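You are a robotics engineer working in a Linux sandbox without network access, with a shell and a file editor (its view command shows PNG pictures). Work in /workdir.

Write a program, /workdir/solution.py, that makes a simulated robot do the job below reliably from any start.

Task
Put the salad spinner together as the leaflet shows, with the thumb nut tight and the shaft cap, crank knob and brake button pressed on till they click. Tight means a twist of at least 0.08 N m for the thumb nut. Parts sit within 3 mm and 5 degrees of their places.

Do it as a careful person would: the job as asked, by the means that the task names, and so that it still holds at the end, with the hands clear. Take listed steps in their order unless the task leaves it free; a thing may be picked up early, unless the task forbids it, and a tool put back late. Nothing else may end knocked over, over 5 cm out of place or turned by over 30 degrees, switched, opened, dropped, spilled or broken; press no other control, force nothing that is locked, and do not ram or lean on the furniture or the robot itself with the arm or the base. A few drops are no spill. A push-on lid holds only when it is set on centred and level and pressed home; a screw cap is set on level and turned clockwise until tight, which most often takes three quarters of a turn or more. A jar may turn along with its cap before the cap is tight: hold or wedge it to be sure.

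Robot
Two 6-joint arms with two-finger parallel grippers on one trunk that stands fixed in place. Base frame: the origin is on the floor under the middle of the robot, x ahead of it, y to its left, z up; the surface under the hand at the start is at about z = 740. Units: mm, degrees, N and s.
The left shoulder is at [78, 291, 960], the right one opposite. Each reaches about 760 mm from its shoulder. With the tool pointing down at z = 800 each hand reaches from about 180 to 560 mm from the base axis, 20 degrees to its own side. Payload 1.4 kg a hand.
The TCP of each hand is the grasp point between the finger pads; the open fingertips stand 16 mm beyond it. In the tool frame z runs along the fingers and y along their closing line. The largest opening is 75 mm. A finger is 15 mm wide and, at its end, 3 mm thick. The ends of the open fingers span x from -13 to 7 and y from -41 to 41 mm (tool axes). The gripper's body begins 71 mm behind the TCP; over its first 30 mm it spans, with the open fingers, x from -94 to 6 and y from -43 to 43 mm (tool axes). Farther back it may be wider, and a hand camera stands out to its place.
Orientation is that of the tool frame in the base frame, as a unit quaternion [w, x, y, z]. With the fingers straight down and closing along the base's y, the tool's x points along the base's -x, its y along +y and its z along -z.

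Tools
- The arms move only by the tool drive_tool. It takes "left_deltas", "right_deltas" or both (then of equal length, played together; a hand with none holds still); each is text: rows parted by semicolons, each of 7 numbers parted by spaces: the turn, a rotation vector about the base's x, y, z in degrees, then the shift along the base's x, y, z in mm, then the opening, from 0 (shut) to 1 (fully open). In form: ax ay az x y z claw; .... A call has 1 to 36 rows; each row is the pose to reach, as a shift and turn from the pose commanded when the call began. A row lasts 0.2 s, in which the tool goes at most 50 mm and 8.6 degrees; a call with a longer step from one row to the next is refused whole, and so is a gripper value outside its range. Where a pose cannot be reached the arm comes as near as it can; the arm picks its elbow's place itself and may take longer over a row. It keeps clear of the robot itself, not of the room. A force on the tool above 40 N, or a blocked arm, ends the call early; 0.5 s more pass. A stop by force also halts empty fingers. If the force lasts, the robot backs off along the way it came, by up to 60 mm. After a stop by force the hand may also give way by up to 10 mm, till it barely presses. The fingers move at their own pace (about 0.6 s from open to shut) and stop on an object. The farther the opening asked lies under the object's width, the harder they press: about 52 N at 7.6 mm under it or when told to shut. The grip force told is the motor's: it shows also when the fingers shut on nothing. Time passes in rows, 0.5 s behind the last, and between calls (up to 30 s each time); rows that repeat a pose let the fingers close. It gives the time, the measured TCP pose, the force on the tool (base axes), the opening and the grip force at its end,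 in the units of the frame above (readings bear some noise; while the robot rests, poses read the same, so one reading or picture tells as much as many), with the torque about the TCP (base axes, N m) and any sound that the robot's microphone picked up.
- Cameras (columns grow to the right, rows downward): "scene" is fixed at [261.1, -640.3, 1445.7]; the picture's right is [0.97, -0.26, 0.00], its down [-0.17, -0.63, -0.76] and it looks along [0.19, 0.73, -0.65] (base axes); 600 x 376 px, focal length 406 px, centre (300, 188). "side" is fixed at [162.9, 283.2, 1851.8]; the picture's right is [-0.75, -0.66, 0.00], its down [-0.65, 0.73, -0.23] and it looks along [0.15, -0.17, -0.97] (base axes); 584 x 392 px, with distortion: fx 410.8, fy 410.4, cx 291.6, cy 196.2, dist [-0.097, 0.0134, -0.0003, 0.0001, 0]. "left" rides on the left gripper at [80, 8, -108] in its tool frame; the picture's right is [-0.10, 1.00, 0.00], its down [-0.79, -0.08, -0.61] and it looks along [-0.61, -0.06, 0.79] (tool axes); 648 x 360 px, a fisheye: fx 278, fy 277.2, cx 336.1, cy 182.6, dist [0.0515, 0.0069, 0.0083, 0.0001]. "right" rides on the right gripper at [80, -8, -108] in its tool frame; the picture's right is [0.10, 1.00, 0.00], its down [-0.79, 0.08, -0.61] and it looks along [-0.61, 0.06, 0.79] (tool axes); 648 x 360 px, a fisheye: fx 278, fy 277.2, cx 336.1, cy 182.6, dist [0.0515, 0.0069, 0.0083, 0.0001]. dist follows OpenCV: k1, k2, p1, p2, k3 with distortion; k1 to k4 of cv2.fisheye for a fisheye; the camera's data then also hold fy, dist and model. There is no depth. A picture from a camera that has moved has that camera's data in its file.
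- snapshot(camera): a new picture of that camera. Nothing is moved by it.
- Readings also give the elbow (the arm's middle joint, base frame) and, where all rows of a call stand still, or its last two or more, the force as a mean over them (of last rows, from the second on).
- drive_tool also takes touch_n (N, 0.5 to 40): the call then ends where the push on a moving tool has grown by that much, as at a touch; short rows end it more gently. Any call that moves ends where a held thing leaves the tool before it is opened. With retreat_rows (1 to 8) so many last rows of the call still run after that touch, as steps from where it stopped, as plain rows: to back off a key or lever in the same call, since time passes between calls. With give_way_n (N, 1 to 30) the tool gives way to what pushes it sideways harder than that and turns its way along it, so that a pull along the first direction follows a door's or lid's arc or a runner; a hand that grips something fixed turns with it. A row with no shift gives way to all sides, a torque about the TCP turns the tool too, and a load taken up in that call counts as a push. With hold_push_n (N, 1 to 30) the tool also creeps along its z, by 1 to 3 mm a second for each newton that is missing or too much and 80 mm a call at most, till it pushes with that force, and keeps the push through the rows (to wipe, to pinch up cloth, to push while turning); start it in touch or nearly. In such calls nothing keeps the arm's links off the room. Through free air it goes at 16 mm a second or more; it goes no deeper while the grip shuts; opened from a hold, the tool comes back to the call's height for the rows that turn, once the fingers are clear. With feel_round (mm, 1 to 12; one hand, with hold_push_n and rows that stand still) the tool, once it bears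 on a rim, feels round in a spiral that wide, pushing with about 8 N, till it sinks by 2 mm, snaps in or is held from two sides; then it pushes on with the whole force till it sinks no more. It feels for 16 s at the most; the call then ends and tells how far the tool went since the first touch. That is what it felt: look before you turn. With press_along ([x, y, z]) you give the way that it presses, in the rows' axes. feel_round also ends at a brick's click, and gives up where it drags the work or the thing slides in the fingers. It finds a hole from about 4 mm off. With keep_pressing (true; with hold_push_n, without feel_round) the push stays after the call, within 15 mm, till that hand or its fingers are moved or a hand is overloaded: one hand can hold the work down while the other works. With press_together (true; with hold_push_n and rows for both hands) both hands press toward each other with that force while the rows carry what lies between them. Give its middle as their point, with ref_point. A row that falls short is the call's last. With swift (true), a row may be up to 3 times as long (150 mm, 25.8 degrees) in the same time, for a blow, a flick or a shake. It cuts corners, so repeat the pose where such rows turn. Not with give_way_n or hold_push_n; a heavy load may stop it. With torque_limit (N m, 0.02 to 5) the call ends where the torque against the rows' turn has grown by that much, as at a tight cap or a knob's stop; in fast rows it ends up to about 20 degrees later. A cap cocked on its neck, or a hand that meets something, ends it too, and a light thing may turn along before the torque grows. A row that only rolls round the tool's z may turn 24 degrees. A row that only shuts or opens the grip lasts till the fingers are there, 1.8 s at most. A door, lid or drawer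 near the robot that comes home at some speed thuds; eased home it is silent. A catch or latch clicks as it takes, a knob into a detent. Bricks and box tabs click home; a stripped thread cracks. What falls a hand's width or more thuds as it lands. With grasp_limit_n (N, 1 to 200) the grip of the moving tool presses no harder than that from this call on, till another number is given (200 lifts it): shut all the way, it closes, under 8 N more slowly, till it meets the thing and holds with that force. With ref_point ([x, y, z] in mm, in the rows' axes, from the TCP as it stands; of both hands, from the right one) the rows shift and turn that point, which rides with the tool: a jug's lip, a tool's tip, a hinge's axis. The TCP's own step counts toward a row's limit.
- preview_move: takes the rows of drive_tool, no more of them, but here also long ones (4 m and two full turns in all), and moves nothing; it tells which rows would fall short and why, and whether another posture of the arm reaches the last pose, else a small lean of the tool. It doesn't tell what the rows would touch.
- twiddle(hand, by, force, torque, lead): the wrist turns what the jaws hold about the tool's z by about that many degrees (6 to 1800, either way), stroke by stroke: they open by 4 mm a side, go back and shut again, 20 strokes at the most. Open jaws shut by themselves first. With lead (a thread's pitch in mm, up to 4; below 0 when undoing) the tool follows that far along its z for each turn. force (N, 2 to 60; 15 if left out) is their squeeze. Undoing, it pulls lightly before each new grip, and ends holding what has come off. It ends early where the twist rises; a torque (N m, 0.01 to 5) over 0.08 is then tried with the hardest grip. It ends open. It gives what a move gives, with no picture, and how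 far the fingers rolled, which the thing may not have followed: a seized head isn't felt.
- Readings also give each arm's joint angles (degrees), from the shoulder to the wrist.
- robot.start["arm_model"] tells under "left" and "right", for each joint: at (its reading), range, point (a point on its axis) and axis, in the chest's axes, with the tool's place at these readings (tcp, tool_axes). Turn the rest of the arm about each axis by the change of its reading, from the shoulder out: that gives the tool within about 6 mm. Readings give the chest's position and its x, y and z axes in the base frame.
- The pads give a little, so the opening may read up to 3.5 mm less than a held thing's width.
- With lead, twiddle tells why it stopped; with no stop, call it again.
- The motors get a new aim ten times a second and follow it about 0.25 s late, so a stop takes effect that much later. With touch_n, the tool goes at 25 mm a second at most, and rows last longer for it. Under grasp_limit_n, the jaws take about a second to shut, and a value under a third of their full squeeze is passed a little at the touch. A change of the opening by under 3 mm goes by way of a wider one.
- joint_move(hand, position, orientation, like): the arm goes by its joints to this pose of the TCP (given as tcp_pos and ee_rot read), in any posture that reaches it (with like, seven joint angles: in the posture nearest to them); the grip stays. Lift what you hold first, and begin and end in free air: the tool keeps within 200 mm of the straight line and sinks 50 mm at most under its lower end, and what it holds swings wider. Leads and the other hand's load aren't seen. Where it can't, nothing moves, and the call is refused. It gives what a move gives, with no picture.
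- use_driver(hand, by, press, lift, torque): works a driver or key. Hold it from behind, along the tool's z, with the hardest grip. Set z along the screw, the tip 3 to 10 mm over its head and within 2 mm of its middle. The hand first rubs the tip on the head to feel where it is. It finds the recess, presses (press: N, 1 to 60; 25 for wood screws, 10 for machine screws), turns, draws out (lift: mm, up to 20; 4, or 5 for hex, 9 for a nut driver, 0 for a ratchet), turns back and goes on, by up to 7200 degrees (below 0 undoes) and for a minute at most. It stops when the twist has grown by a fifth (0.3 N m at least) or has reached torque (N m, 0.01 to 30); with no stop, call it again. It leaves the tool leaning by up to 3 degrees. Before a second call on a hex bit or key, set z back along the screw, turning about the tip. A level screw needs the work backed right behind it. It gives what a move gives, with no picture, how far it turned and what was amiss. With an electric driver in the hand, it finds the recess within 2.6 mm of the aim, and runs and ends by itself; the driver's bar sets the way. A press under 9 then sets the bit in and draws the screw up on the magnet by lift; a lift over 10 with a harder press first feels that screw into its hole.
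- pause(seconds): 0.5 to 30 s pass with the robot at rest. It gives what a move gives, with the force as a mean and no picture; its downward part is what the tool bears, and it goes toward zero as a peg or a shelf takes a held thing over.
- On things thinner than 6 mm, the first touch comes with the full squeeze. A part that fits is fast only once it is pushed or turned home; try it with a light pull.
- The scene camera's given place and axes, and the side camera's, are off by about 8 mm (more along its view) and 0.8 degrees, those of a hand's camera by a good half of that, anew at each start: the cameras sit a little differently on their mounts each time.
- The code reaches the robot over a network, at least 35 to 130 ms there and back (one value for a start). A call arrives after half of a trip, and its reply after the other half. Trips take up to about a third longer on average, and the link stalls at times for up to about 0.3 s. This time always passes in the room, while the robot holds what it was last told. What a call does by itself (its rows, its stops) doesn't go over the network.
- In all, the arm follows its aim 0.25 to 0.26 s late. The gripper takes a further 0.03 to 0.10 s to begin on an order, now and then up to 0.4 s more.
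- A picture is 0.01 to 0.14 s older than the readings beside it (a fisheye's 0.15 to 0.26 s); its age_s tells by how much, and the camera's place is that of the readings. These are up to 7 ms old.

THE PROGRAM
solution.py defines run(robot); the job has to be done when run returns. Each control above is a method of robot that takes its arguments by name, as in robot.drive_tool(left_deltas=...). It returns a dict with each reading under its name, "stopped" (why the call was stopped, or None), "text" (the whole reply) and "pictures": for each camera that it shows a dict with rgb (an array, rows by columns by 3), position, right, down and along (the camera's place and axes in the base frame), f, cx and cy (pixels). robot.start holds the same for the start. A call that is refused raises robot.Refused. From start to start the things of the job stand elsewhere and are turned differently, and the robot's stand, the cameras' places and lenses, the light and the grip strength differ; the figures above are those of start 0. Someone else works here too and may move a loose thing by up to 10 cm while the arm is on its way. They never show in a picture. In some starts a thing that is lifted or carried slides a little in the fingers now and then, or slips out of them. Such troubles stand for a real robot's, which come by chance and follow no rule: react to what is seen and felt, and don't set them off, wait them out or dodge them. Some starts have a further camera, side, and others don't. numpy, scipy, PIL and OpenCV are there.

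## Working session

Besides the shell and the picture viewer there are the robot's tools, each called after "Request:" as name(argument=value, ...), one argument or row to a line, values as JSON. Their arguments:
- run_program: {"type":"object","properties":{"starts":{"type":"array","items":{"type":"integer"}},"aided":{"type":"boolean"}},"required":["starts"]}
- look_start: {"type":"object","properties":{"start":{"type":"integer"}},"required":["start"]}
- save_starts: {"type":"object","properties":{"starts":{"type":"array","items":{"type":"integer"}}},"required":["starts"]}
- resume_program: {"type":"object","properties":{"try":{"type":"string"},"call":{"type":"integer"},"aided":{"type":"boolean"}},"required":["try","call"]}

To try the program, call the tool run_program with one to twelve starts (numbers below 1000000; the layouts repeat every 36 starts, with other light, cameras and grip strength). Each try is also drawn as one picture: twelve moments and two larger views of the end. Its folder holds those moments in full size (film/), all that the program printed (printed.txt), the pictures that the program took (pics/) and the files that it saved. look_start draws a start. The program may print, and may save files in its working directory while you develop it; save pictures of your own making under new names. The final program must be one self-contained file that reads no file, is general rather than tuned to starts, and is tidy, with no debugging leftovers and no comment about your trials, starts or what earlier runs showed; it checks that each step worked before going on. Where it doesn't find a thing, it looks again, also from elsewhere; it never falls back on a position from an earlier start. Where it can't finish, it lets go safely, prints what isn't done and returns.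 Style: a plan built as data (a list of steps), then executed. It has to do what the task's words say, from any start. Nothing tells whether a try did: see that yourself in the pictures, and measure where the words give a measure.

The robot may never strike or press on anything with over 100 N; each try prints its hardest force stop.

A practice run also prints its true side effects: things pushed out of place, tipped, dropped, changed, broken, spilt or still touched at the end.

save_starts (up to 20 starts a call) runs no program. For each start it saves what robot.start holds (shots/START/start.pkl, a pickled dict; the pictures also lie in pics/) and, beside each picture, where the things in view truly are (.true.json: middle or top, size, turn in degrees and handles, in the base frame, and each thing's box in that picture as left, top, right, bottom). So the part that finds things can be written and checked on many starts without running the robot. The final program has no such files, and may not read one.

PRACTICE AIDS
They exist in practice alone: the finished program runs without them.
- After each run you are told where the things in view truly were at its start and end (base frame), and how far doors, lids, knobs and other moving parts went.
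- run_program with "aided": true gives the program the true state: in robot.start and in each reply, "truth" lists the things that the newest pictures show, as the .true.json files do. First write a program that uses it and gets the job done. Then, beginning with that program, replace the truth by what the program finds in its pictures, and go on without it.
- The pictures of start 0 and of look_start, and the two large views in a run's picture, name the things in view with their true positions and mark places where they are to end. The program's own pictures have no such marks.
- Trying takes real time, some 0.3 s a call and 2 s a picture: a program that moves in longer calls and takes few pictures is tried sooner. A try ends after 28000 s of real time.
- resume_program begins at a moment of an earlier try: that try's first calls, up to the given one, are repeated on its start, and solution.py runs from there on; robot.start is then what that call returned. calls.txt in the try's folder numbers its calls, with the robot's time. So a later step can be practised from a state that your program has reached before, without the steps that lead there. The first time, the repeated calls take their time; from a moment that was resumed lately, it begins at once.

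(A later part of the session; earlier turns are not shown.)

View /workdir/tmp/v.png

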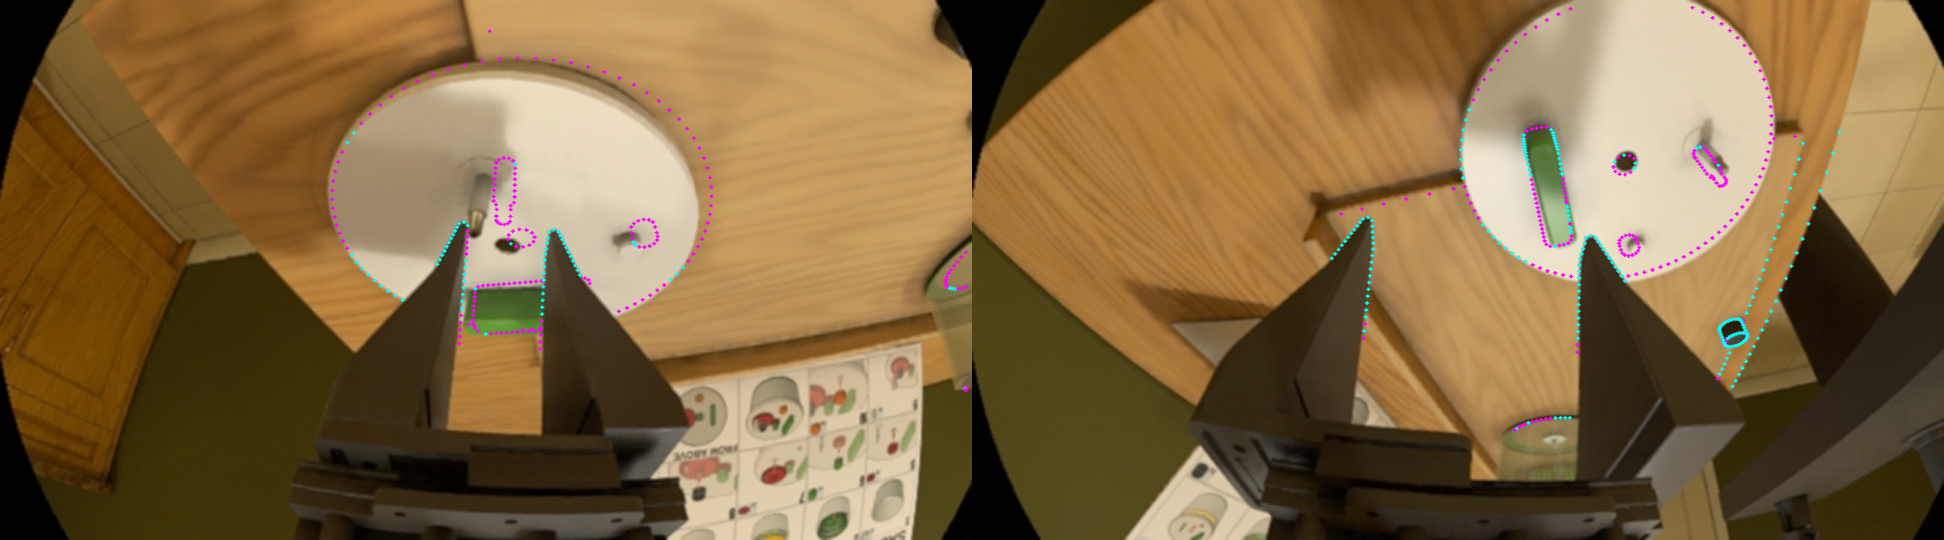

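```bash
cd /workdir && wc -l src/*.py && cat mk.sh && cat src/p1*.py src/p2*.py
```

```text
    78 src/base0.py
    11 src/cal0.py
   133 src/dev.py
    31 src/e1.py
    20 src/e10.py
    21 src/e11.py
    25 src/e12.py
    22 src/e13.py
    40 src/e14.py
    34 src/e2.py
    30 src/e3.py
    79 src/e4.py
    19 src/e5.py
    21 src/e6.py
    14 src/e7.py
    16 src/e8.py
    24 src/e9.py
   183 src/p1_geom.py
   202 src/p2_shapes.py
   302 src/p3_vision.py
   316 src/p4_world.py
   168 src/p5_arms.py
   292 src/p6_plan.py
   546 src/p7_task.py
    33 src/vis0.py
  2660 total
#!/bin/bash
# ./mk.sh final | ./mk.sh "python lines"
cd /workdir
if [ "$1" = final ]; then cat src/p*.py > solution.py; else cat src/p*.py src/dev.py > solution.py; echo "$1" >> solution.py; fi
python3 -m py_compile solution.py && wc -l solution.py
"""Puts the salad spinner together with two arms and their hand cameras.

The parts are known by their shapes. Their places, and the errors of the arms' readings, are
estimated together from the outlines in the pictures. Units: mm, degrees, N.
"""
import math
import re
from dataclasses import dataclass, field
from itertools import combinations, product

import cv2
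import numpy as np
from scipy.spatial import ConvexHull
from scipy.spatial.transform import Rotation

X, Y, Z = np.eye(3)
TABLE_TOP, BOARD_TOP = 740., 752.


class Trouble(Exception):
    """A step did not work out; it may be tried again."""


# ---------------------------------------------------------------- geometry

def norm(v):
    return np.linalg.norm(v, axis=-1)


def unit(v):
    return v / (norm(v)[..., None] + 1e-12)


def turn(vector):
    vector = np.array(vector, float)
    return Rotation.from_rotvec(vector.reshape(-1, 3), degrees=True).as_matrix().reshape(vector.shape + (3,))


def turn_of(matrix):
    return Rotation.from_matrix(matrix).as_rotvec(degrees=True)


def about(axis, degrees):
    return turn(np.asarray(degrees, float)[..., None] * axis)


def pose(place=(0, 0, 0), axes=np.eye(3)):
    place = np.asarray(place, float)
    result = np.zeros(np.broadcast_shapes(place.shape[:-1], axes.shape[:-2]) + (4, 4))
    result[..., :3, :3], result[..., :3, 3], result[..., 3, 3] = axes, place, 1
    return result


def inverse(frame):
    return np.linalg.inv(frame)


def carry(frame, points):
    return np.asarray(points, float) @ np.swapaxes(frame[..., :3, :3], -1, -2) + (
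        frame[:3, 3] if frame.ndim == 2 else frame[..., None, :3, 3])


def shifted(frame, by):
    return pose(by) @ frame


def spun(frame, centre, rotation):
    return pose(centre - rotation @ centre, rotation) @ frame


def tilt_of(axis):
    return np.degrees(np.arccos(np.clip(axis[..., 2], -1, 1)))


def heading(vector):
    return np.degrees(np.arctan2(vector[..., 1], vector[..., 0]))


def wrapped(degrees, period=360):
    return (degrees + period / 2) % period - period / 2


def between(one, other):
    """The shortest turn from one direction to another."""
    hinge = np.cross(one, other)
    return about(unit(hinge), np.degrees(np.arctan2(norm(hinge), one @ other)))


def tool_axes(yaw, pitch):
    """Fingers down, then swung forward by pitch about their closing line, then turned by yaw."""
    return about(Z, yaw) @ about(-Y, pitch) @ np.diag([-1., 1, -1])


def ring(radius, count, height=0., phase=0.):
    angle = (np.arange(count) + phase) * 2 * np.pi / count
    return np.c_[radius * np.cos(angle), radius * np.sin(angle), np.full(count, float(height))]


def grid(*ranges):
    return np.stack(np.meshgrid(*ranges, indexing='ij'), -1).reshape(-1, len(ranges)).astype(float)


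def motions(frame):
    """Twists (shift, turn about the origin) for a mm along and a degree about each axis."""
    axes = frame[:3, :3]
    spin = axes * math.radians(1)
    return np.block([[axes, np.cross(frame[:3, 3], spin.T).T], [np.zeros((3, 3)), spin]])


class Chain:
    """An arm's kinematics: a base joint, three parallel joints and a two-joint wrist."""
    USED = [0, 1, 3, 4, 5, 6]
    REST = np.array([0., 0, 90, 90, 90, 0])
    IDEAL = np.array([Z, Y, Y, Y, X, Z])

    def __init__(self, model, chest):
        self.limits = np.array(model['range'], float)[self.USED] + [5, -5]
        at = np.array(model['at'])[self.USED]
        moved, points, axes = np.eye(4), [], []
        for joint, change in zip(self.USED, self.REST - at):
            point, axis = np.add(model['point'][joint], chest), unit(np.array(model['axis'][joint]))
            points.append(carry(moved, point))
            axes.append(moved[:3, :3] @ axis)
            moved = moved @ spun(np.eye(4), point, about(axis, change))
        self.signs = np.sign((np.array(axes) * self.IDEAL).sum(1))
        self.points = np.array(points)
        self.points[:, 1] = self.points[0, 1]
        self.points[4:, 0], self.points[4:, 2] = points[5][0], points[4][2]
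        self.home = pose(carry(moved, np.add(model['tcp'], chest)), tool_axes(0, 0))
        self.base = self.points[0] * [1, 1, 0]

    def links(self, joints):
        """A point on each joint's axis, the axes and the tool's pose."""
        points, axes, moved = [], [], np.eye(4)
        for i, (point, axis) in enumerate(zip(self.points, self.IDEAL * self.signs[:, None])):
            rotation = about(axis, joints[..., i] - self.REST[i])
            moved = moved @ pose(point - rotation @ point, rotation)
            points.append(moved[..., :3, :3] @ point + moved[..., :3, 3])
            axes.append(moved[..., :3, :3] @ axis)
        return np.stack(points, -2), np.stack(axes, -2), moved @ self.home

    def tool(self, joints):
        return self.links(joints)[2]

    def twists(self, joints):
        """The tool's twist for a degree of each joint."""
        points, axes, _ = self.links(joints)
        return np.c_[np.cross(points, axes), axes].T * math.radians(1)

    def joints(self, tool):
        """Joint angles for tool poses; out of reach, the elbow comes out as zero or less."""
        moved = tool @ inverse(self.home)
        centre = moved[..., :3, :3] @ self.points[5] + moved[..., :3, 3] - self.base
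        swing = heading(centre)
        wrist = about(Z, -swing) @ moved[..., :3, :3]
        pitch = np.arctan2(wrist[..., 0, 2], wrist[..., 2, 2])
        flat = (self.points - self.base) @ [1j, 0, 1]
        upper, fore = flat[2] - flat[1], flat[3] - flat[2]
        goal = (1j * norm(centre[..., :2]) + centre[..., 2]
                - (flat[5] - flat[3]) * np.exp(1j * pitch) - flat[1])
        cosine = (abs(goal) ** 2 - abs(upper) ** 2 - abs(fore) ** 2) / (2 * abs(upper * fore))
        elbow = np.arccos(np.clip(cosine, -1, 1)) - np.angle(fore / upper)
        shoulder = np.angle(goal / (upper + fore * np.exp(1j * elbow)))
        angles = np.degrees([np.radians(swing), shoulder, elbow, pitch - shoulder - elbow,
                             np.arcsin(np.clip(-wrist[..., 1, 2], -1, 1)),
                             np.arctan2(wrist[..., 1, 0], wrist[..., 1, 1])])
        result = np.moveaxis(angles, 0, -1) * self.signs + self.REST
        result[..., 2] = np.where(cosine < 1, result[..., 2], -1)
        return result

    def margin(self, joints):
        """Degrees left to the nearest joint limit or to a stretched elbow."""
        room = np.minimum(joints - self.limits[:, 0], self.limits[:, 1] - joints).min(-1)
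        return np.minimum(room, joints[..., 2] - 22)

    def weight_torques(self, joints):
        points, axes, tool = self.links(joints)
        masses = [(1, 1.4, points[..., 1:3, :].mean(-2, keepdims=True)), (3, .5, points[..., 4:5, :]),
                  (2, 1., points[..., 2:4, :].mean(-2, keepdims=True)), (5, .9, carry(tool, [[-30, 0, -95]]))]
        return sum((np.arange(6) <= last) * mass * -9.81e-3 * np.cross(axes, centre - points)[..., 2]
                   for last, mass, centre in masses)


# ---------------------------------------------------------------- shapes

@dataclass
class Solid:
    """A convex piece. Each edge sample holds its place, its tangent and its two faces' normals."""
    colour: str
    corners: np.ndarray
    planes: np.ndarray
    edges: np.ndarray
    opaque: bool = True

    def gap(self, points):
        return (points @ self.planes[:, :3].T + self.planes[:, 3]).max(-1)

    def skin(self):
        return np.r_[self.corners, self.edges[:, 0]]


@dataclass
class Tube:
    """A cone, or with a thin wall the side of a cup."""
    radii: tuple
    heights: tuple
    wall: float = 1e3
    at: tuple = (0, 0)

    def gap(self, points):
        z = points[..., 2]
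        off = norm(points[..., :2] - self.at) - np.interp(z, self.heights, self.radii)
        return np.maximum.reduce([off, -off - self.wall, z - self.heights[1], self.heights[0] - z])

    def skin(self):
        inner = [(r, self.heights[0]) for r in np.arange(self.radii[0] - 20, max(0, self.radii[0] - self.wall), -20)]
        return np.concatenate([ring(r, int(8 + r / 3), z) for r, z in [*zip(self.radii, self.heights), *inner]]
                              ) + [*self.at, 0]


def rod(radius, low, high, at=(0, 0)):
    return Tube((radius, radius), (low, high), at=at)


def samples(points, tangents, one, other):
    return np.stack(np.broadcast_arrays(points, tangents, one, other), -2).reshape(-1, 4, 3)


def drum(colour, radius, low, high, top=None, at=(0, 0), opaque=True):
    top = radius if top is None else top
    count, shift = int(np.clip(top * 2.4, 12, 96)), np.r_[at, 0]
    slope = Z * (radius - top) / (high - low)
    out = ring(1, count)
    edges = [samples(out * r + Z * z + shift, np.cross(Z, out), unit(out + slope), face)
             for r, z, face in ((radius, low, -Z), (top, high, Z))]
    out, rungs = ring(1, 36), int(np.clip((high - low) / 3, 0, 8))
    for part in (np.arange(rungs) + .5) / max(rungs, 1):
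        points = out * (radius + (top - radius) * part) + Z * (low + (high - low) * part) + shift
        edges.append(samples(points, unit(Z * (high - low) + out * (top - radius)),
                             unit(ring(1, 36, phase=.5) + slope), unit(ring(1, 36, phase=-.5) + slope)))
    out = ring(1, min(count, 48))
    corners = np.r_[out * radius + Z * low, out * top + Z * high] + shift
    sides = unit(out + slope)
    planes = np.r_[np.c_[sides, -(sides * corners[:len(out)]).sum(1)], [[0, 0, -1, low], [0, 0, 1, -high]]]
    return Solid(colour, corners, planes, np.concatenate(edges), opaque)


def prism(colour, corners, spacing=4., opaque=True):
    corners = np.array(corners, float)
    planes = np.unique(ConvexHull(corners).equations.round(5), axis=0)
    touching = abs(corners @ planes[:, :3].T + planes[:, 3]) < 1e-2
    edges = []
    for a, b in combinations(range(len(planes)), 2):
        ends = corners[touching[:, a] & touching[:, b]]
        if len(ends) == 2:
            count = round(norm(ends[1] - ends[0]) / spacing)
            points = ends[0] + np.outer((np.arange(count) + .5) / max(count, 1), ends[1] - ends[0])
            edges.append(samples(points, unit(ends[1] - ends[0]), planes[a, :3], planes[b, :3]))
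    return Solid(colour, corners, planes, np.concatenate(edges), opaque)


def block(colour, xs, ys, zs, spacing=4., opaque=True):
    return prism(colour, list(product(xs, ys, zs)), spacing, opaque)


def teeth(count, root, tip, half_width, low, high):
    tooth = [(r, side * w, z) for r, w, zs in ((root - .5, half_width, (low, high)), (tip, .55, (low + 1.5, high - 1.5)))
             for side in (1, -1) for z in zs]
    return [prism('red', tooth @ about(Z, 360 * (i + .5) / count).T, 6.) for i in range(count)]


def handle():
    def level(height, inset):
        return [(HANDLE[0] + way * (4 + x), side * (29.2 + y), height) for way, side in product((1, -1), repeat=2)
                for x, y, _ in ring(4 - inset, 8)[:3]]
    return prism('green', level(11, 0) + level(32.8, 0) + level(35.3, 2.5), 3.)


def mark(colour, points, tangents, facing=Z):
    """A flat contour with the named colour on its left; it hides nothing."""
    return colour, samples(points, tangents, facing, np.cross(tangents, facing))


def round_mark(colour, radius, height, count, inside=1, facing=Z):
    out = ring(1, count)
    return mark(colour, out * radius + Z * height, np.cross(facing, out) * inside, facing)


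def straight_mark(colour, start, end, count):
    start, end = np.array(start, float), np.array(end, float)
    return mark(colour, start + np.outer((np.arange(count) + .5) / count, end - start), unit(end - start))


class Shape:
    def __init__(self, solids, marks=(), period=0., creased=False):
        self.solids, self.period = solids, period
        self.corners = np.concatenate([s.corners for s in solids])
        self.height = self.corners[:, 2].max()
        self.radius = norm(self.corners[:, :2]).max()
        self.middle = (self.corners.min(0) + self.corners.max(0)) / 2
        self.extent = norm(self.corners - self.middle).max()
        outlines = [(s.colour, s.edges) for s in solids if s.colour not in ('', 'plain')]
        contours = outlines + list(marks)
        self.edges = np.concatenate([np.zeros((0, 4, 3))] + [e for _, e in contours])
        self.colours = np.array([c for c, e in contours for _ in e], dtype='U8')
        self.is_mark = np.arange(len(self.edges)) >= sum(len(edges) for _, edges in outlines)
        self.is_crease = creased & ~self.is_mark & (abs((self.edges[:, 2] * self.edges[:, 3]).sum(1)) < .3)
        self.planes = np.concatenate([s.planes for s in solids])
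        self.starts = np.cumsum([0] + [len(s.planes) for s in solids[:-1]])
        self.opaque = np.array([s.opaque for s in solids])
        self.solid_colours = np.array([s.colour for s in solids], dtype='U8')

    def hit(self, origin, rays):
        """Depth and colour of the first opaque solid on each ray."""
        rate, room = rays @ self.planes[:, :3].T + 1e-12, -(self.planes[:, :3] @ origin + self.planes[:, 3])
        depth = room / rate
        enter = np.maximum.reduceat(np.where(rate < 0, depth, -np.inf), self.starts, axis=1)
        leave = np.minimum.reduceat(np.where(rate > 0, depth, np.inf), self.starts, axis=1)
        enter[(enter >= leave) | (enter <= 0) | ~self.opaque] = np.inf
        return enter.min(1), self.solid_colours[enter.argmin(1)]


STUD, PEG, HANDLE, CRANK_PIN = (46.3, 0.), (0., -60.), (-45.9, 0.), (25., 0.)
BOARD_FRONT, BOARD_BACK, BOARD_SIDE, TABLE_FRONT = -164.4, 150., 429.3, -204.2

SHAPES = {
    'board': Shape(
        [block('', (BOARD_FRONT, 165), (-BOARD_SIDE, BOARD_SIDE), (-12, 0), 500.),
         block('', (BOARD_BACK, 165), (-BOARD_SIDE, BOARD_SIDE), (0, 26), 500.)],
        [straight_mark('light', (BOARD_FRONT, BOARD_SIDE, 0), (BOARD_FRONT, -BOARD_SIDE, 0), 70),
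         straight_mark('any', (TABLE_FRONT, BOARD_SIDE, -12), (TABLE_FRONT, -BOARD_SIDE, -12), 50),
         straight_mark('light', (BOARD_FRONT, -BOARD_SIDE, 0), (BOARD_BACK, -BOARD_SIDE, 0), 20),
         straight_mark('light', (BOARD_BACK, BOARD_SIDE, 0), (BOARD_FRONT, BOARD_SIDE, 0), 20)]),
    'bowl': Shape(
        [drum('', 76, 0, 95, top=89, opaque=False), drum('white', 15.8, 7.2, 8.4)],
        [round_mark('tinted', 60.3, .6, 60, inside=-1), round_mark('any', 88.7, 95.4, 72)]),
    'basket': Shape([drum('tinted', 63.6, 0, 70, top=77.2), drum('tinted', 78.2, 70, 75.6, top=79.4)]),
    'disc': Shape([drum('yellow', 78.9, 7, 9.8), drum('', 70, 0, 7), drum('yellow', 6, 10, 21.5),
                   drum('metal', 4.3, 21.5, 32), drum('metal', 3, 32, 42)]),
    'lid': Shape(
        [drum('plain', 93.5, 3, 11.1), handle(), drum('metal', 4, 11.2, 32, at=STUD),
         drum('metal', 2.6, 32, 42.5, at=STUD), drum('metal', 6, 11.2, 18.5, at=PEG)],
        [round_mark('white', 93.5, 11.1, 96), round_mark('any', 6.6, 11.2, 12)], period=360),
    'gear': Shape([drum('red', 9.6, 0, 12)] + teeth(10, 9.6, 14.6, 2.1, 0, 12),
                  [round_mark('crease', radius, height, int(2 * radius), facing=facing)
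                   for radius in (4.4, 9.6) for height, facing in ((0, -Z), (12, Z))], period=36),
    'wheel': Shape([drum('red', 29.6, 0, 11), drum('red', 9, 11, 21), drum('metal', 3, 11, 24, at=CRANK_PIN)]
                   + teeth(26, 29.6, 34.5, 2.1, .5, 10.5),
                   [round_mark('crease', radius, height, int(8 + radius))
                    for radius, height in ((29.7, 11), (9, 21), (4.2, 21))], period=360 / 26),
    'cap': Shape([drum('green', 9.75, .3, 16)], creased=True),
    'nut': Shape([drum('black', 11.75, 0, 16)], creased=True),
    'knob': Shape([drum('pale', 8.9, .4, 30), drum('pale', 8.9, 30, 32, top=7.8)], [round_mark('crease', 7.8, 32, 20)]),
    'button': Shape([drum('orange', 12.75, 0, 12.1), drum('orange', 12.75, 12.1, 14, top=5)], creased=True),
}
TOOTHLESS = {'gear': Shape([drum('red', 13, .5, 11.5)]), 'wheel': Shape([drum('red', 33, 1, 10), drum('red', 9, 10, 21)])}


def finger(side):
    outline = [(6.27, 0, 15), (-5.4, 0, 15), (6.27, 2.72, 15), (-5.4, 2.72, 15),
               (6.27, 0, -11), (-27.6, 0, -11), (6.27, 7.3, -11), (-20, 7.3, -11)]
    root = outline[4:] + [(6.27, 0, -71), (-79, 0, -71), (6.27, 24, -52), (6.27, 24, -71), (-60, 20, -71)]
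    return Shape([prism('black', np.multiply(outline, (1, side, 1)), 2.5),
                  prism('', np.multiply(root, (1, side, 1)), 50.)])


FINGERS = {1: finger(1), -1: finger(-1)}
PALM = Shape([block('', (-94, 7), (-45, 45), (-105, -68), 25.), block('', (-25, 8), (-62, 62), (-82, -64), 25.),
              block('', (-76, -12), (-32, 32), (-190, -105), 45.), block('', (-12, 70), (-8, 8), (-124, -108), 25.),
              block('', (68, 104), (-22, 22), (-134, -98), 20.)])

# The room that each thing takes up. The table and the leaflet behind it go with the board.
BULK = {
    'board': SHAPES['board'].solids + [
        block('', (TABLE_FRONT, 900), (-900, 900), (-50, -12), 5e3),
        prism('', [(x, y, z) for y in (-330, 330) for x, z in ((190, -12), (400, -12), (260, 270), (400, 270))], 5e3)],
    'bowl': [Tube((76, 90), (0, 96), 4), rod(76, 0, 8)],
    'basket': [Tube((63, 80), (0, 76), 5), rod(63, 0, 4), rod(10, 0, 62)],
    'disc': [rod(79, 0, 10), rod(6, 10, 22), rod(4.6, 22, 42)],
    'lid': [rod(94, 0, 11), block('', (-54, -38), (-33, 33), (11, 35), 20.), rod(4, 11, 43, STUD), rod(6, 11, 19, PEG)],
    'wheel': [rod(34.5, 0, 11), rod(9, 11, 21), rod(3, 11, 24, CRANK_PIN)],
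    **{name: [rod(SHAPES[name].radius, 0, SHAPES[name].height)] for name in ('gear', 'cap', 'nut', 'knob', 'button')}}
SKIN = {name: np.concatenate([piece.skin() for piece in pieces]) for name, pieces in BULK.items()}
```

```bash
cd /workdir && cat src/p3*.py
```

```text
# ---------------------------------------------------------------- pictures

WOOD = np.log([208., 156., 89.])


def ramp(value, low, high):
    return np.clip((value - low) / (high - low), 0, 1)


def likeness(colour, rgb):
    """How much each pixel looks like the named colour, from 0 to 1."""
    logs = np.log(rgb + 8) - WOOD
    warm, deep = logs[..., 0] - logs[..., 1], logs[..., 1] - logs[..., 2]
    bright, greenish = np.log(rgb.max(-1) + 8) - WOOD[0], deep / 2 - warm
    if colour == 'green':
        return ramp(-warm, .14, .3) * ramp(greenish, .15, .3)
    if colour == 'yellow':
        return ramp(deep, .2, .4) * ramp(greenish, .1, .25) * ramp(warm, -.38, -.24)
    if colour == 'red':
        return ramp(warm - deep, .25, .55) * ramp(warm, 0, .15)
    if colour == 'orange':
        return ramp(warm - .25 * np.minimum(deep, .6) + .15 * bright, .08, .28) * ramp(deep - warm, -.5, -.3)
    if colour == 'tinted':
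        return ramp(greenish, .04, .15)
    neutral = ramp(-abs(greenish), -.25, -.13)
    if colour == 'black':
        return ramp(-bright - .8 * np.minimum(deep, 0), .7, 1.2) * neutral
    return ramp(-deep, .1, .3) * ramp(bright, -1., -.6) * neutral


def pixels(image, spots):
    flat = np.asarray(spots, np.float32).reshape(-1, 2)
    padded = np.resize(flat, (len(flat) // 512 + 1, 512, 2))
    values = cv2.remap(image, padded, None, cv2.INTER_LINEAR, borderMode=cv2.BORDER_REPLICATE)
    return values.reshape((-1,) + image.shape[2:])[:len(flat)].reshape(spots.shape[:-1] + image.shape[2:])


class Picture:
    """A hand camera's picture, with the stances of both arms when it was taken."""

    def __init__(self, data, side, stances, mount, gains):
        self.side, self.stances, self.mount = side, stances, mount
        self.rgb = cv2.GaussianBlur((data['rgb'] * gains).astype(np.float32), (0, 0), .6)
        self.focal, self.centre = np.array([data['f'], data['fy']]), np.array([data['cx'], data['cy']])
        self.angles = np.linspace(0, 1.7, 1000)
        self.radii = self.angles * np.polyval(np.r_[data['dist'][::-1], 1], self.angles ** 2)

    def project(self, points):
        off_axis = norm(points[..., :2]) + 1e-9
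        radius = np.interp(np.arctan2(off_axis, points[..., 2]), self.angles, self.radii)
        return points[..., :2] * (radius / off_axis)[..., None] * self.focal + self.centre

    def rays(self, spots):
        flat = (spots - self.centre) / self.focal
        angle = np.interp(norm(flat), self.radii, self.angles)[..., None]
        return np.concatenate([unit(flat) * np.sin(angle), np.cos(angle)], -1)

    def contains(self, spots):
        size = np.array(self.rgb.shape[1::-1])
        return ((spots > 3) & (spots < size - 4)).all(-1) & (norm(spots - self.centre) < 1.17 * self.focal[0])

    def edges(self, spots, normals, colours, reach):
        """Along each normal, the offset of the edge that suits the colour best, and how well."""
        steps = np.arange(-reach - 3, reach + 3.01, .5)
        rgb = pixels(self.rgb, spots[:, None] + steps[:, None] * normals[:, None])
        logs = np.log(rgb + 12)
        tone = 2 * logs - 1.35 * logs.mean(-1, keepdims=True)
        slope = norm(np.gradient(tone, axis=1))
        suits = np.full((len(spots), len(steps) - 8), .5)
        for colour in set(colours) - {'any', 'pale', 'metal', 'crease'}:
            these = colours == colour
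            if colour == 'light':
                level = logs[these].sum(-1)
                suits[these] = .6 * (level[:, 2:-6] > level[:, 6:-2])
            else:
                like = likeness(colour, rgb[these])
                suits[these] = .1 + .25 * like[:, :-8] + .65 * np.maximum(like[:, :-8] - like[:, 8:], 0)
        peak = (slope[:, 4:-4] >= slope[:, 3:-5]) & (slope[:, 4:-4] > slope[:, 5:-3])
        worth = peak * ramp(slope[:, 4:-4], .008, .06) * suits
        best = (worth * np.exp(-(steps[4:-4] / reach) ** 2)).argmax(1)
        rows = np.arange(len(spots))
        window = best[:, None] + np.arange(1, 8)
        steep = norm(np.gradient(rgb, axis=1))[rows[:, None], window]
        steep = np.maximum(steep - .5 * steep.max(1, keepdims=True), 0) + 1e-9
        return (steep * steps[window]).sum(1) / steep.sum(1), worth[rows, best]


# ---------------------------------------------------------------- what is believed

class Belief:
    """One Gaussian over all errors, in named blocks."""

    def __init__(self):
        self.mean, self.cov, self.at = np.zeros(0), np.zeros((0, 0)), {}

    def __getitem__(self, key):
        return self.mean[self.at[key]]

    def copy(self):
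        twin = Belief()
        twin.mean, twin.cov, twin.at = self.mean.copy(), self.cov.copy(), dict(self.at)
        return twin

    def reset(self, key, spread, mean=0.):
        if key not in self.at:
            self.at[key] = np.arange(len(spread)) + len(self.mean)
            self.mean, self.cov = np.pad(self.mean, (0, len(spread))), np.pad(self.cov, (0, len(spread)))
        at = self.at[key]
        self.mean[at], self.cov[at], self.cov[:, at] = mean, 0, 0
        self.loosen(key, spread)

    def loosen(self, key, spread):
        self.cov[self.at[key], self.at[key]] += np.square(spread)

    def follow(self, key, earlier, kept, spread):
        """A new block that keeps a share of an earlier one."""
        self.reset(key, np.sqrt(1 - kept ** 2) * spread)
        new, old = self.at[key], self.at[earlier]
        self.mean[new] = kept * self.mean[old]
        step = np.eye(len(self.mean))
        step[new, old] = kept
        self.cov = step @ self.cov @ step.T

    def drop(self, key):
        kept = np.setdiff1d(np.arange(len(self.mean)), self.at.pop(key))
        self.mean, self.cov = self.mean[kept], self.cov[np.ix_(kept, kept)]
        self.at = {k: np.searchsorted(kept, at) for k, at in self.at.items()}

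    def spread(self, key):
        return np.sqrt(np.abs(self.cov[self.at[key], self.at[key]]))


@dataclass
class Stance:
    """An arm's readings at one moment; stray names the error that belongs to just this posture."""
    side: str
    chain: Chain
    read: np.ndarray
    width: float
    stray: tuple = None

    def __post_init__(self):
        self.joints = self.chain.joints(self.read)
        self.torques = self.chain.weight_torques(self.joints)

    def frame(self, belief):
        """The tool's true pose, and its twist for each entry of the belief."""
        side, slopes = self.side, np.zeros((6, len(belief.mean)))
        offsets = [key for key in ((side, 'zero'), self.stray) if key in belief.at]
        joints = self.joints + belief[side, 'sag'] * self.torques + sum(belief[key] for key in offsets)
        twists = self.chain.twists(joints)
        twists[:3] += np.cross(belief[side, 'base'], twists[3:].T).T
        for key in offsets:
            slopes[:, belief.at[key]] = twists
        slopes[:, belief.at[side, 'sag']] = twists * self.torques
        slopes[:3, belief.at[side, 'base']] = np.eye(3)
        return shifted(self.chain.tool(joints), belief[side, 'base']), slopes


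@dataclass
class Body:
    """Where a part is: rest is its pose on its carrier, which is None, a part or an arm."""
    carrier: str
    rest: np.ndarray


def nudge(error):
    return pose(error[:3], turn(error[3:]))


class Sight:
    """All known things as one picture's camera should see them, given a belief."""

    def __init__(self, picture, bodies, belief, rough=False):
        self.picture, self.bodies, self.belief = picture, bodies, belief
        self.frames = {side: stance.frame(belief) for side, stance in picture.stances.items()}
        self.frames[None] = np.eye(4), np.zeros((6, len(belief.mean)))
        tool, slopes = self.frames[picture.side]
        self.camera = tool @ picture.mount @ nudge(belief[picture.side, 'mount'])
        self.camera_slopes = slopes.copy()
        self.camera_slopes[:, belief.at[picture.side, 'mount']] = motions(self.camera)
        self.eye, self.to_camera = self.camera[:3, 3], inverse(self.camera)
        self.shapes = {name: TOOTHLESS[name] if rough and name in TOOTHLESS else SHAPES[name] for name in bodies}
        for side, stance in picture.stances.items():
            tool, slopes = self.frames[side]
            self.shapes[side] = PALM
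            for way, shape in FINGERS.items():
                self.shapes[side, way] = shape
                self.frames[side, way] = tool @ pose(Y * way * stance.width / 2), slopes

    def frame(self, name):
        if name not in self.frames:
            body = self.bodies[name]
            carrier, slopes = self.frame(body.carrier)
            frame, slopes = carrier @ body.rest @ nudge(self.belief[name]), slopes.copy()
            slopes[:, self.belief.at[name]] = motions(frame)
            self.frames[name] = frame, slopes
        return self.frames[name]

    def project(self, points):
        return self.picture.project(carry(self.to_camera, points))

    def cast(self, spots, but=()):
        """Depth and colour of the nearest known thing behind each pixel."""
        rays = self.picture.rays(spots) @ self.camera[:3, :3].T
        depths, colours = np.full(len(rays), np.inf), np.full(len(rays), 'none', 'U8')
        for name, shape in self.shapes.items():
            frame = self.frame(name)[0]
            towards = carry(frame, shape.middle) - self.eye
            near = np.flatnonzero(norm(np.cross(rays, towards)) < shape.extent)
            if len(near) and name not in but:
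                depth, colour = shape.hit((self.eye - frame[:3, 3]) @ frame[:3, :3], rays[near] @ frame[:3, :3])
                nearer = depth < depths[near]
                depths[near[nearer]] = depth[nearer]
                colours[near[nearer]] = 'wood' if name == 'board' else colour[nearer]
        return depths, colours

    def outline(self, name):
        """The visible outline of a thing: points in its own frame, pixels, normals and colours."""
        shape, frame = self.shapes[name], self.frame(name)[0]
        points, tangents, one, other = shape.edges.transpose(1, 0, 2)
        towards = (self.eye - frame[:3, 3]) @ frame[:3, :3] - points
        front, back = (one * towards).sum(1) > 0, (other * towards).sum(1) > 0
        crease = shape.is_crease & front & back
        keep = np.flatnonzero(np.where(shape.is_mark, front, front != back) | crease)
        inner, colours = (shape.is_mark | crease)[keep], np.where(crease, 'crease', shape.colours)[keep]
        outward = np.where(shape.is_mark[:, None], other, one + other)
        spots, along, out = (self.project(carry(frame, points[keep] + .05 * step[keep]))
                             for step in (0 * points, tangents, outward))
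        normals = unit((along - spots)[:, ::-1] * [1, -1])
        normals *= np.sign(((out - spots) * normals).sum(1))[:, None]
        clear = norm(towards[keep]) * .975 - 1
        beside, colour = self.cast(spots + 1.5 * normals)
        within = self.cast(spots - 1.5 * normals, but=[name])[0]
        distinct = inner | ((colour != colours) & (colour != ''))
        seen = self.picture.contains(spots) & (np.minimum(beside, within) > clear) & distinct
        return points[keep][seen], spots[seen], normals[seen], colours[seen]

    def misfit(self, name, points, targets, normals):
        """Each outline point's distance from its edge in pixels, and its slope by the thing's twist."""
        points = carry(self.frame(name)[0], points)
        spots = self.project(points)
        slope = np.stack([((self.project(points + .05 * axis) - spots) * normals).sum(1) / .05
                          for axis in (X, Y, Z)], 1)
        return ((spots - targets) * normals).sum(1), np.c_[slope, np.cross(points, slope)]


@dataclass
class Fit:
    belief: Belief
    expected: dict = field(default_factory=dict)
    matched: dict = field(default_factory=dict)

    def evidence(self, *names):
        return sum(self.expected.get(name, 0) for name in names)

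    def share(self, *names):
        """The share of the things' outlines that the pictures confirm."""
        return sum(self.matched.get(name, 0) for name in names) / (self.evidence(*names) + 3)


FAINT = {'any': .5, 'crease': .7, 'pale': .6, 'metal': .3, 'light': .7}


def fit_outlines(pictures, bodies, prior, names, reaches, start=None):
    """Moves the belief until the outlines of the named things lie on the pictures' edges."""
    belief = prior.copy()
    belief.mean = belief.mean if start is None else start.copy()
    for reach in reaches:
        fit, matches, sights = Fit(belief), [], [Sight(p, bodies, belief, reach > 3) for p in pictures]
        for (index, sight), name in product(enumerate(sights), names):
            if isinstance(name, tuple) and name[0] != sight.picture.side:
                continue
            points, spots, normals, colours = sight.outline(name)
            if len(points) >= 4:
                offsets, worth = sight.picture.edges(spots, normals, colours, reach)
                trust = np.array([FAINT.get(colour, 1.) for colour in colours])
                good = ramp(worth, .08, .3)
                matches.append((index, name, points, spots + offsets[:, None] * normals, normals, good * trust))
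                fit.expected[name] = fit.expected.get(name, 0) + trust.sum()
                fit.matched[name] = fit.matched.get(name, 0) + (trust * good) @ np.exp(-(offsets / 1.1) ** 2)
        size = len(belief.mean)
        for again in range(2):
            sights = [Sight(p, bodies, belief) for p in pictures] if again else sights
            curvature, pull = np.zeros((size, size)), np.zeros(size)
            for index, name, points, targets, normals, trust in matches:
                sight = sights[index]
                misses, slopes = sight.misfit(name, points, targets, normals)
                weights = trust / (1 + (misses / (.45 * reach)) ** 2) ** 2
                weights /= (.16 * reach) ** 2 * max(1, len(points) / 40)
                rows = np.c_[slopes, misses, np.ones(len(points))]
                sums = rows.T @ (rows * weights[:, None])
                sums -= np.outer(sums[7], sums[7]) / (sums[7, 7] + 1 / .2 ** 2)
                link = sight.frame(name)[1] - sight.camera_slopes
                curvature += link.T @ sums[:6, :6] @ link
                pull += link.T @ sums[:6, 6]
            belief.cov = np.linalg.solve(np.eye(size) + prior.cov @ curvature, prior.cov)
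            belief.mean = prior.mean + belief.cov @ (curvature @ (belief.mean - prior.mean) - pull)
    belief.cov = (belief.cov + belief.cov.T) / 2
    return fit
```

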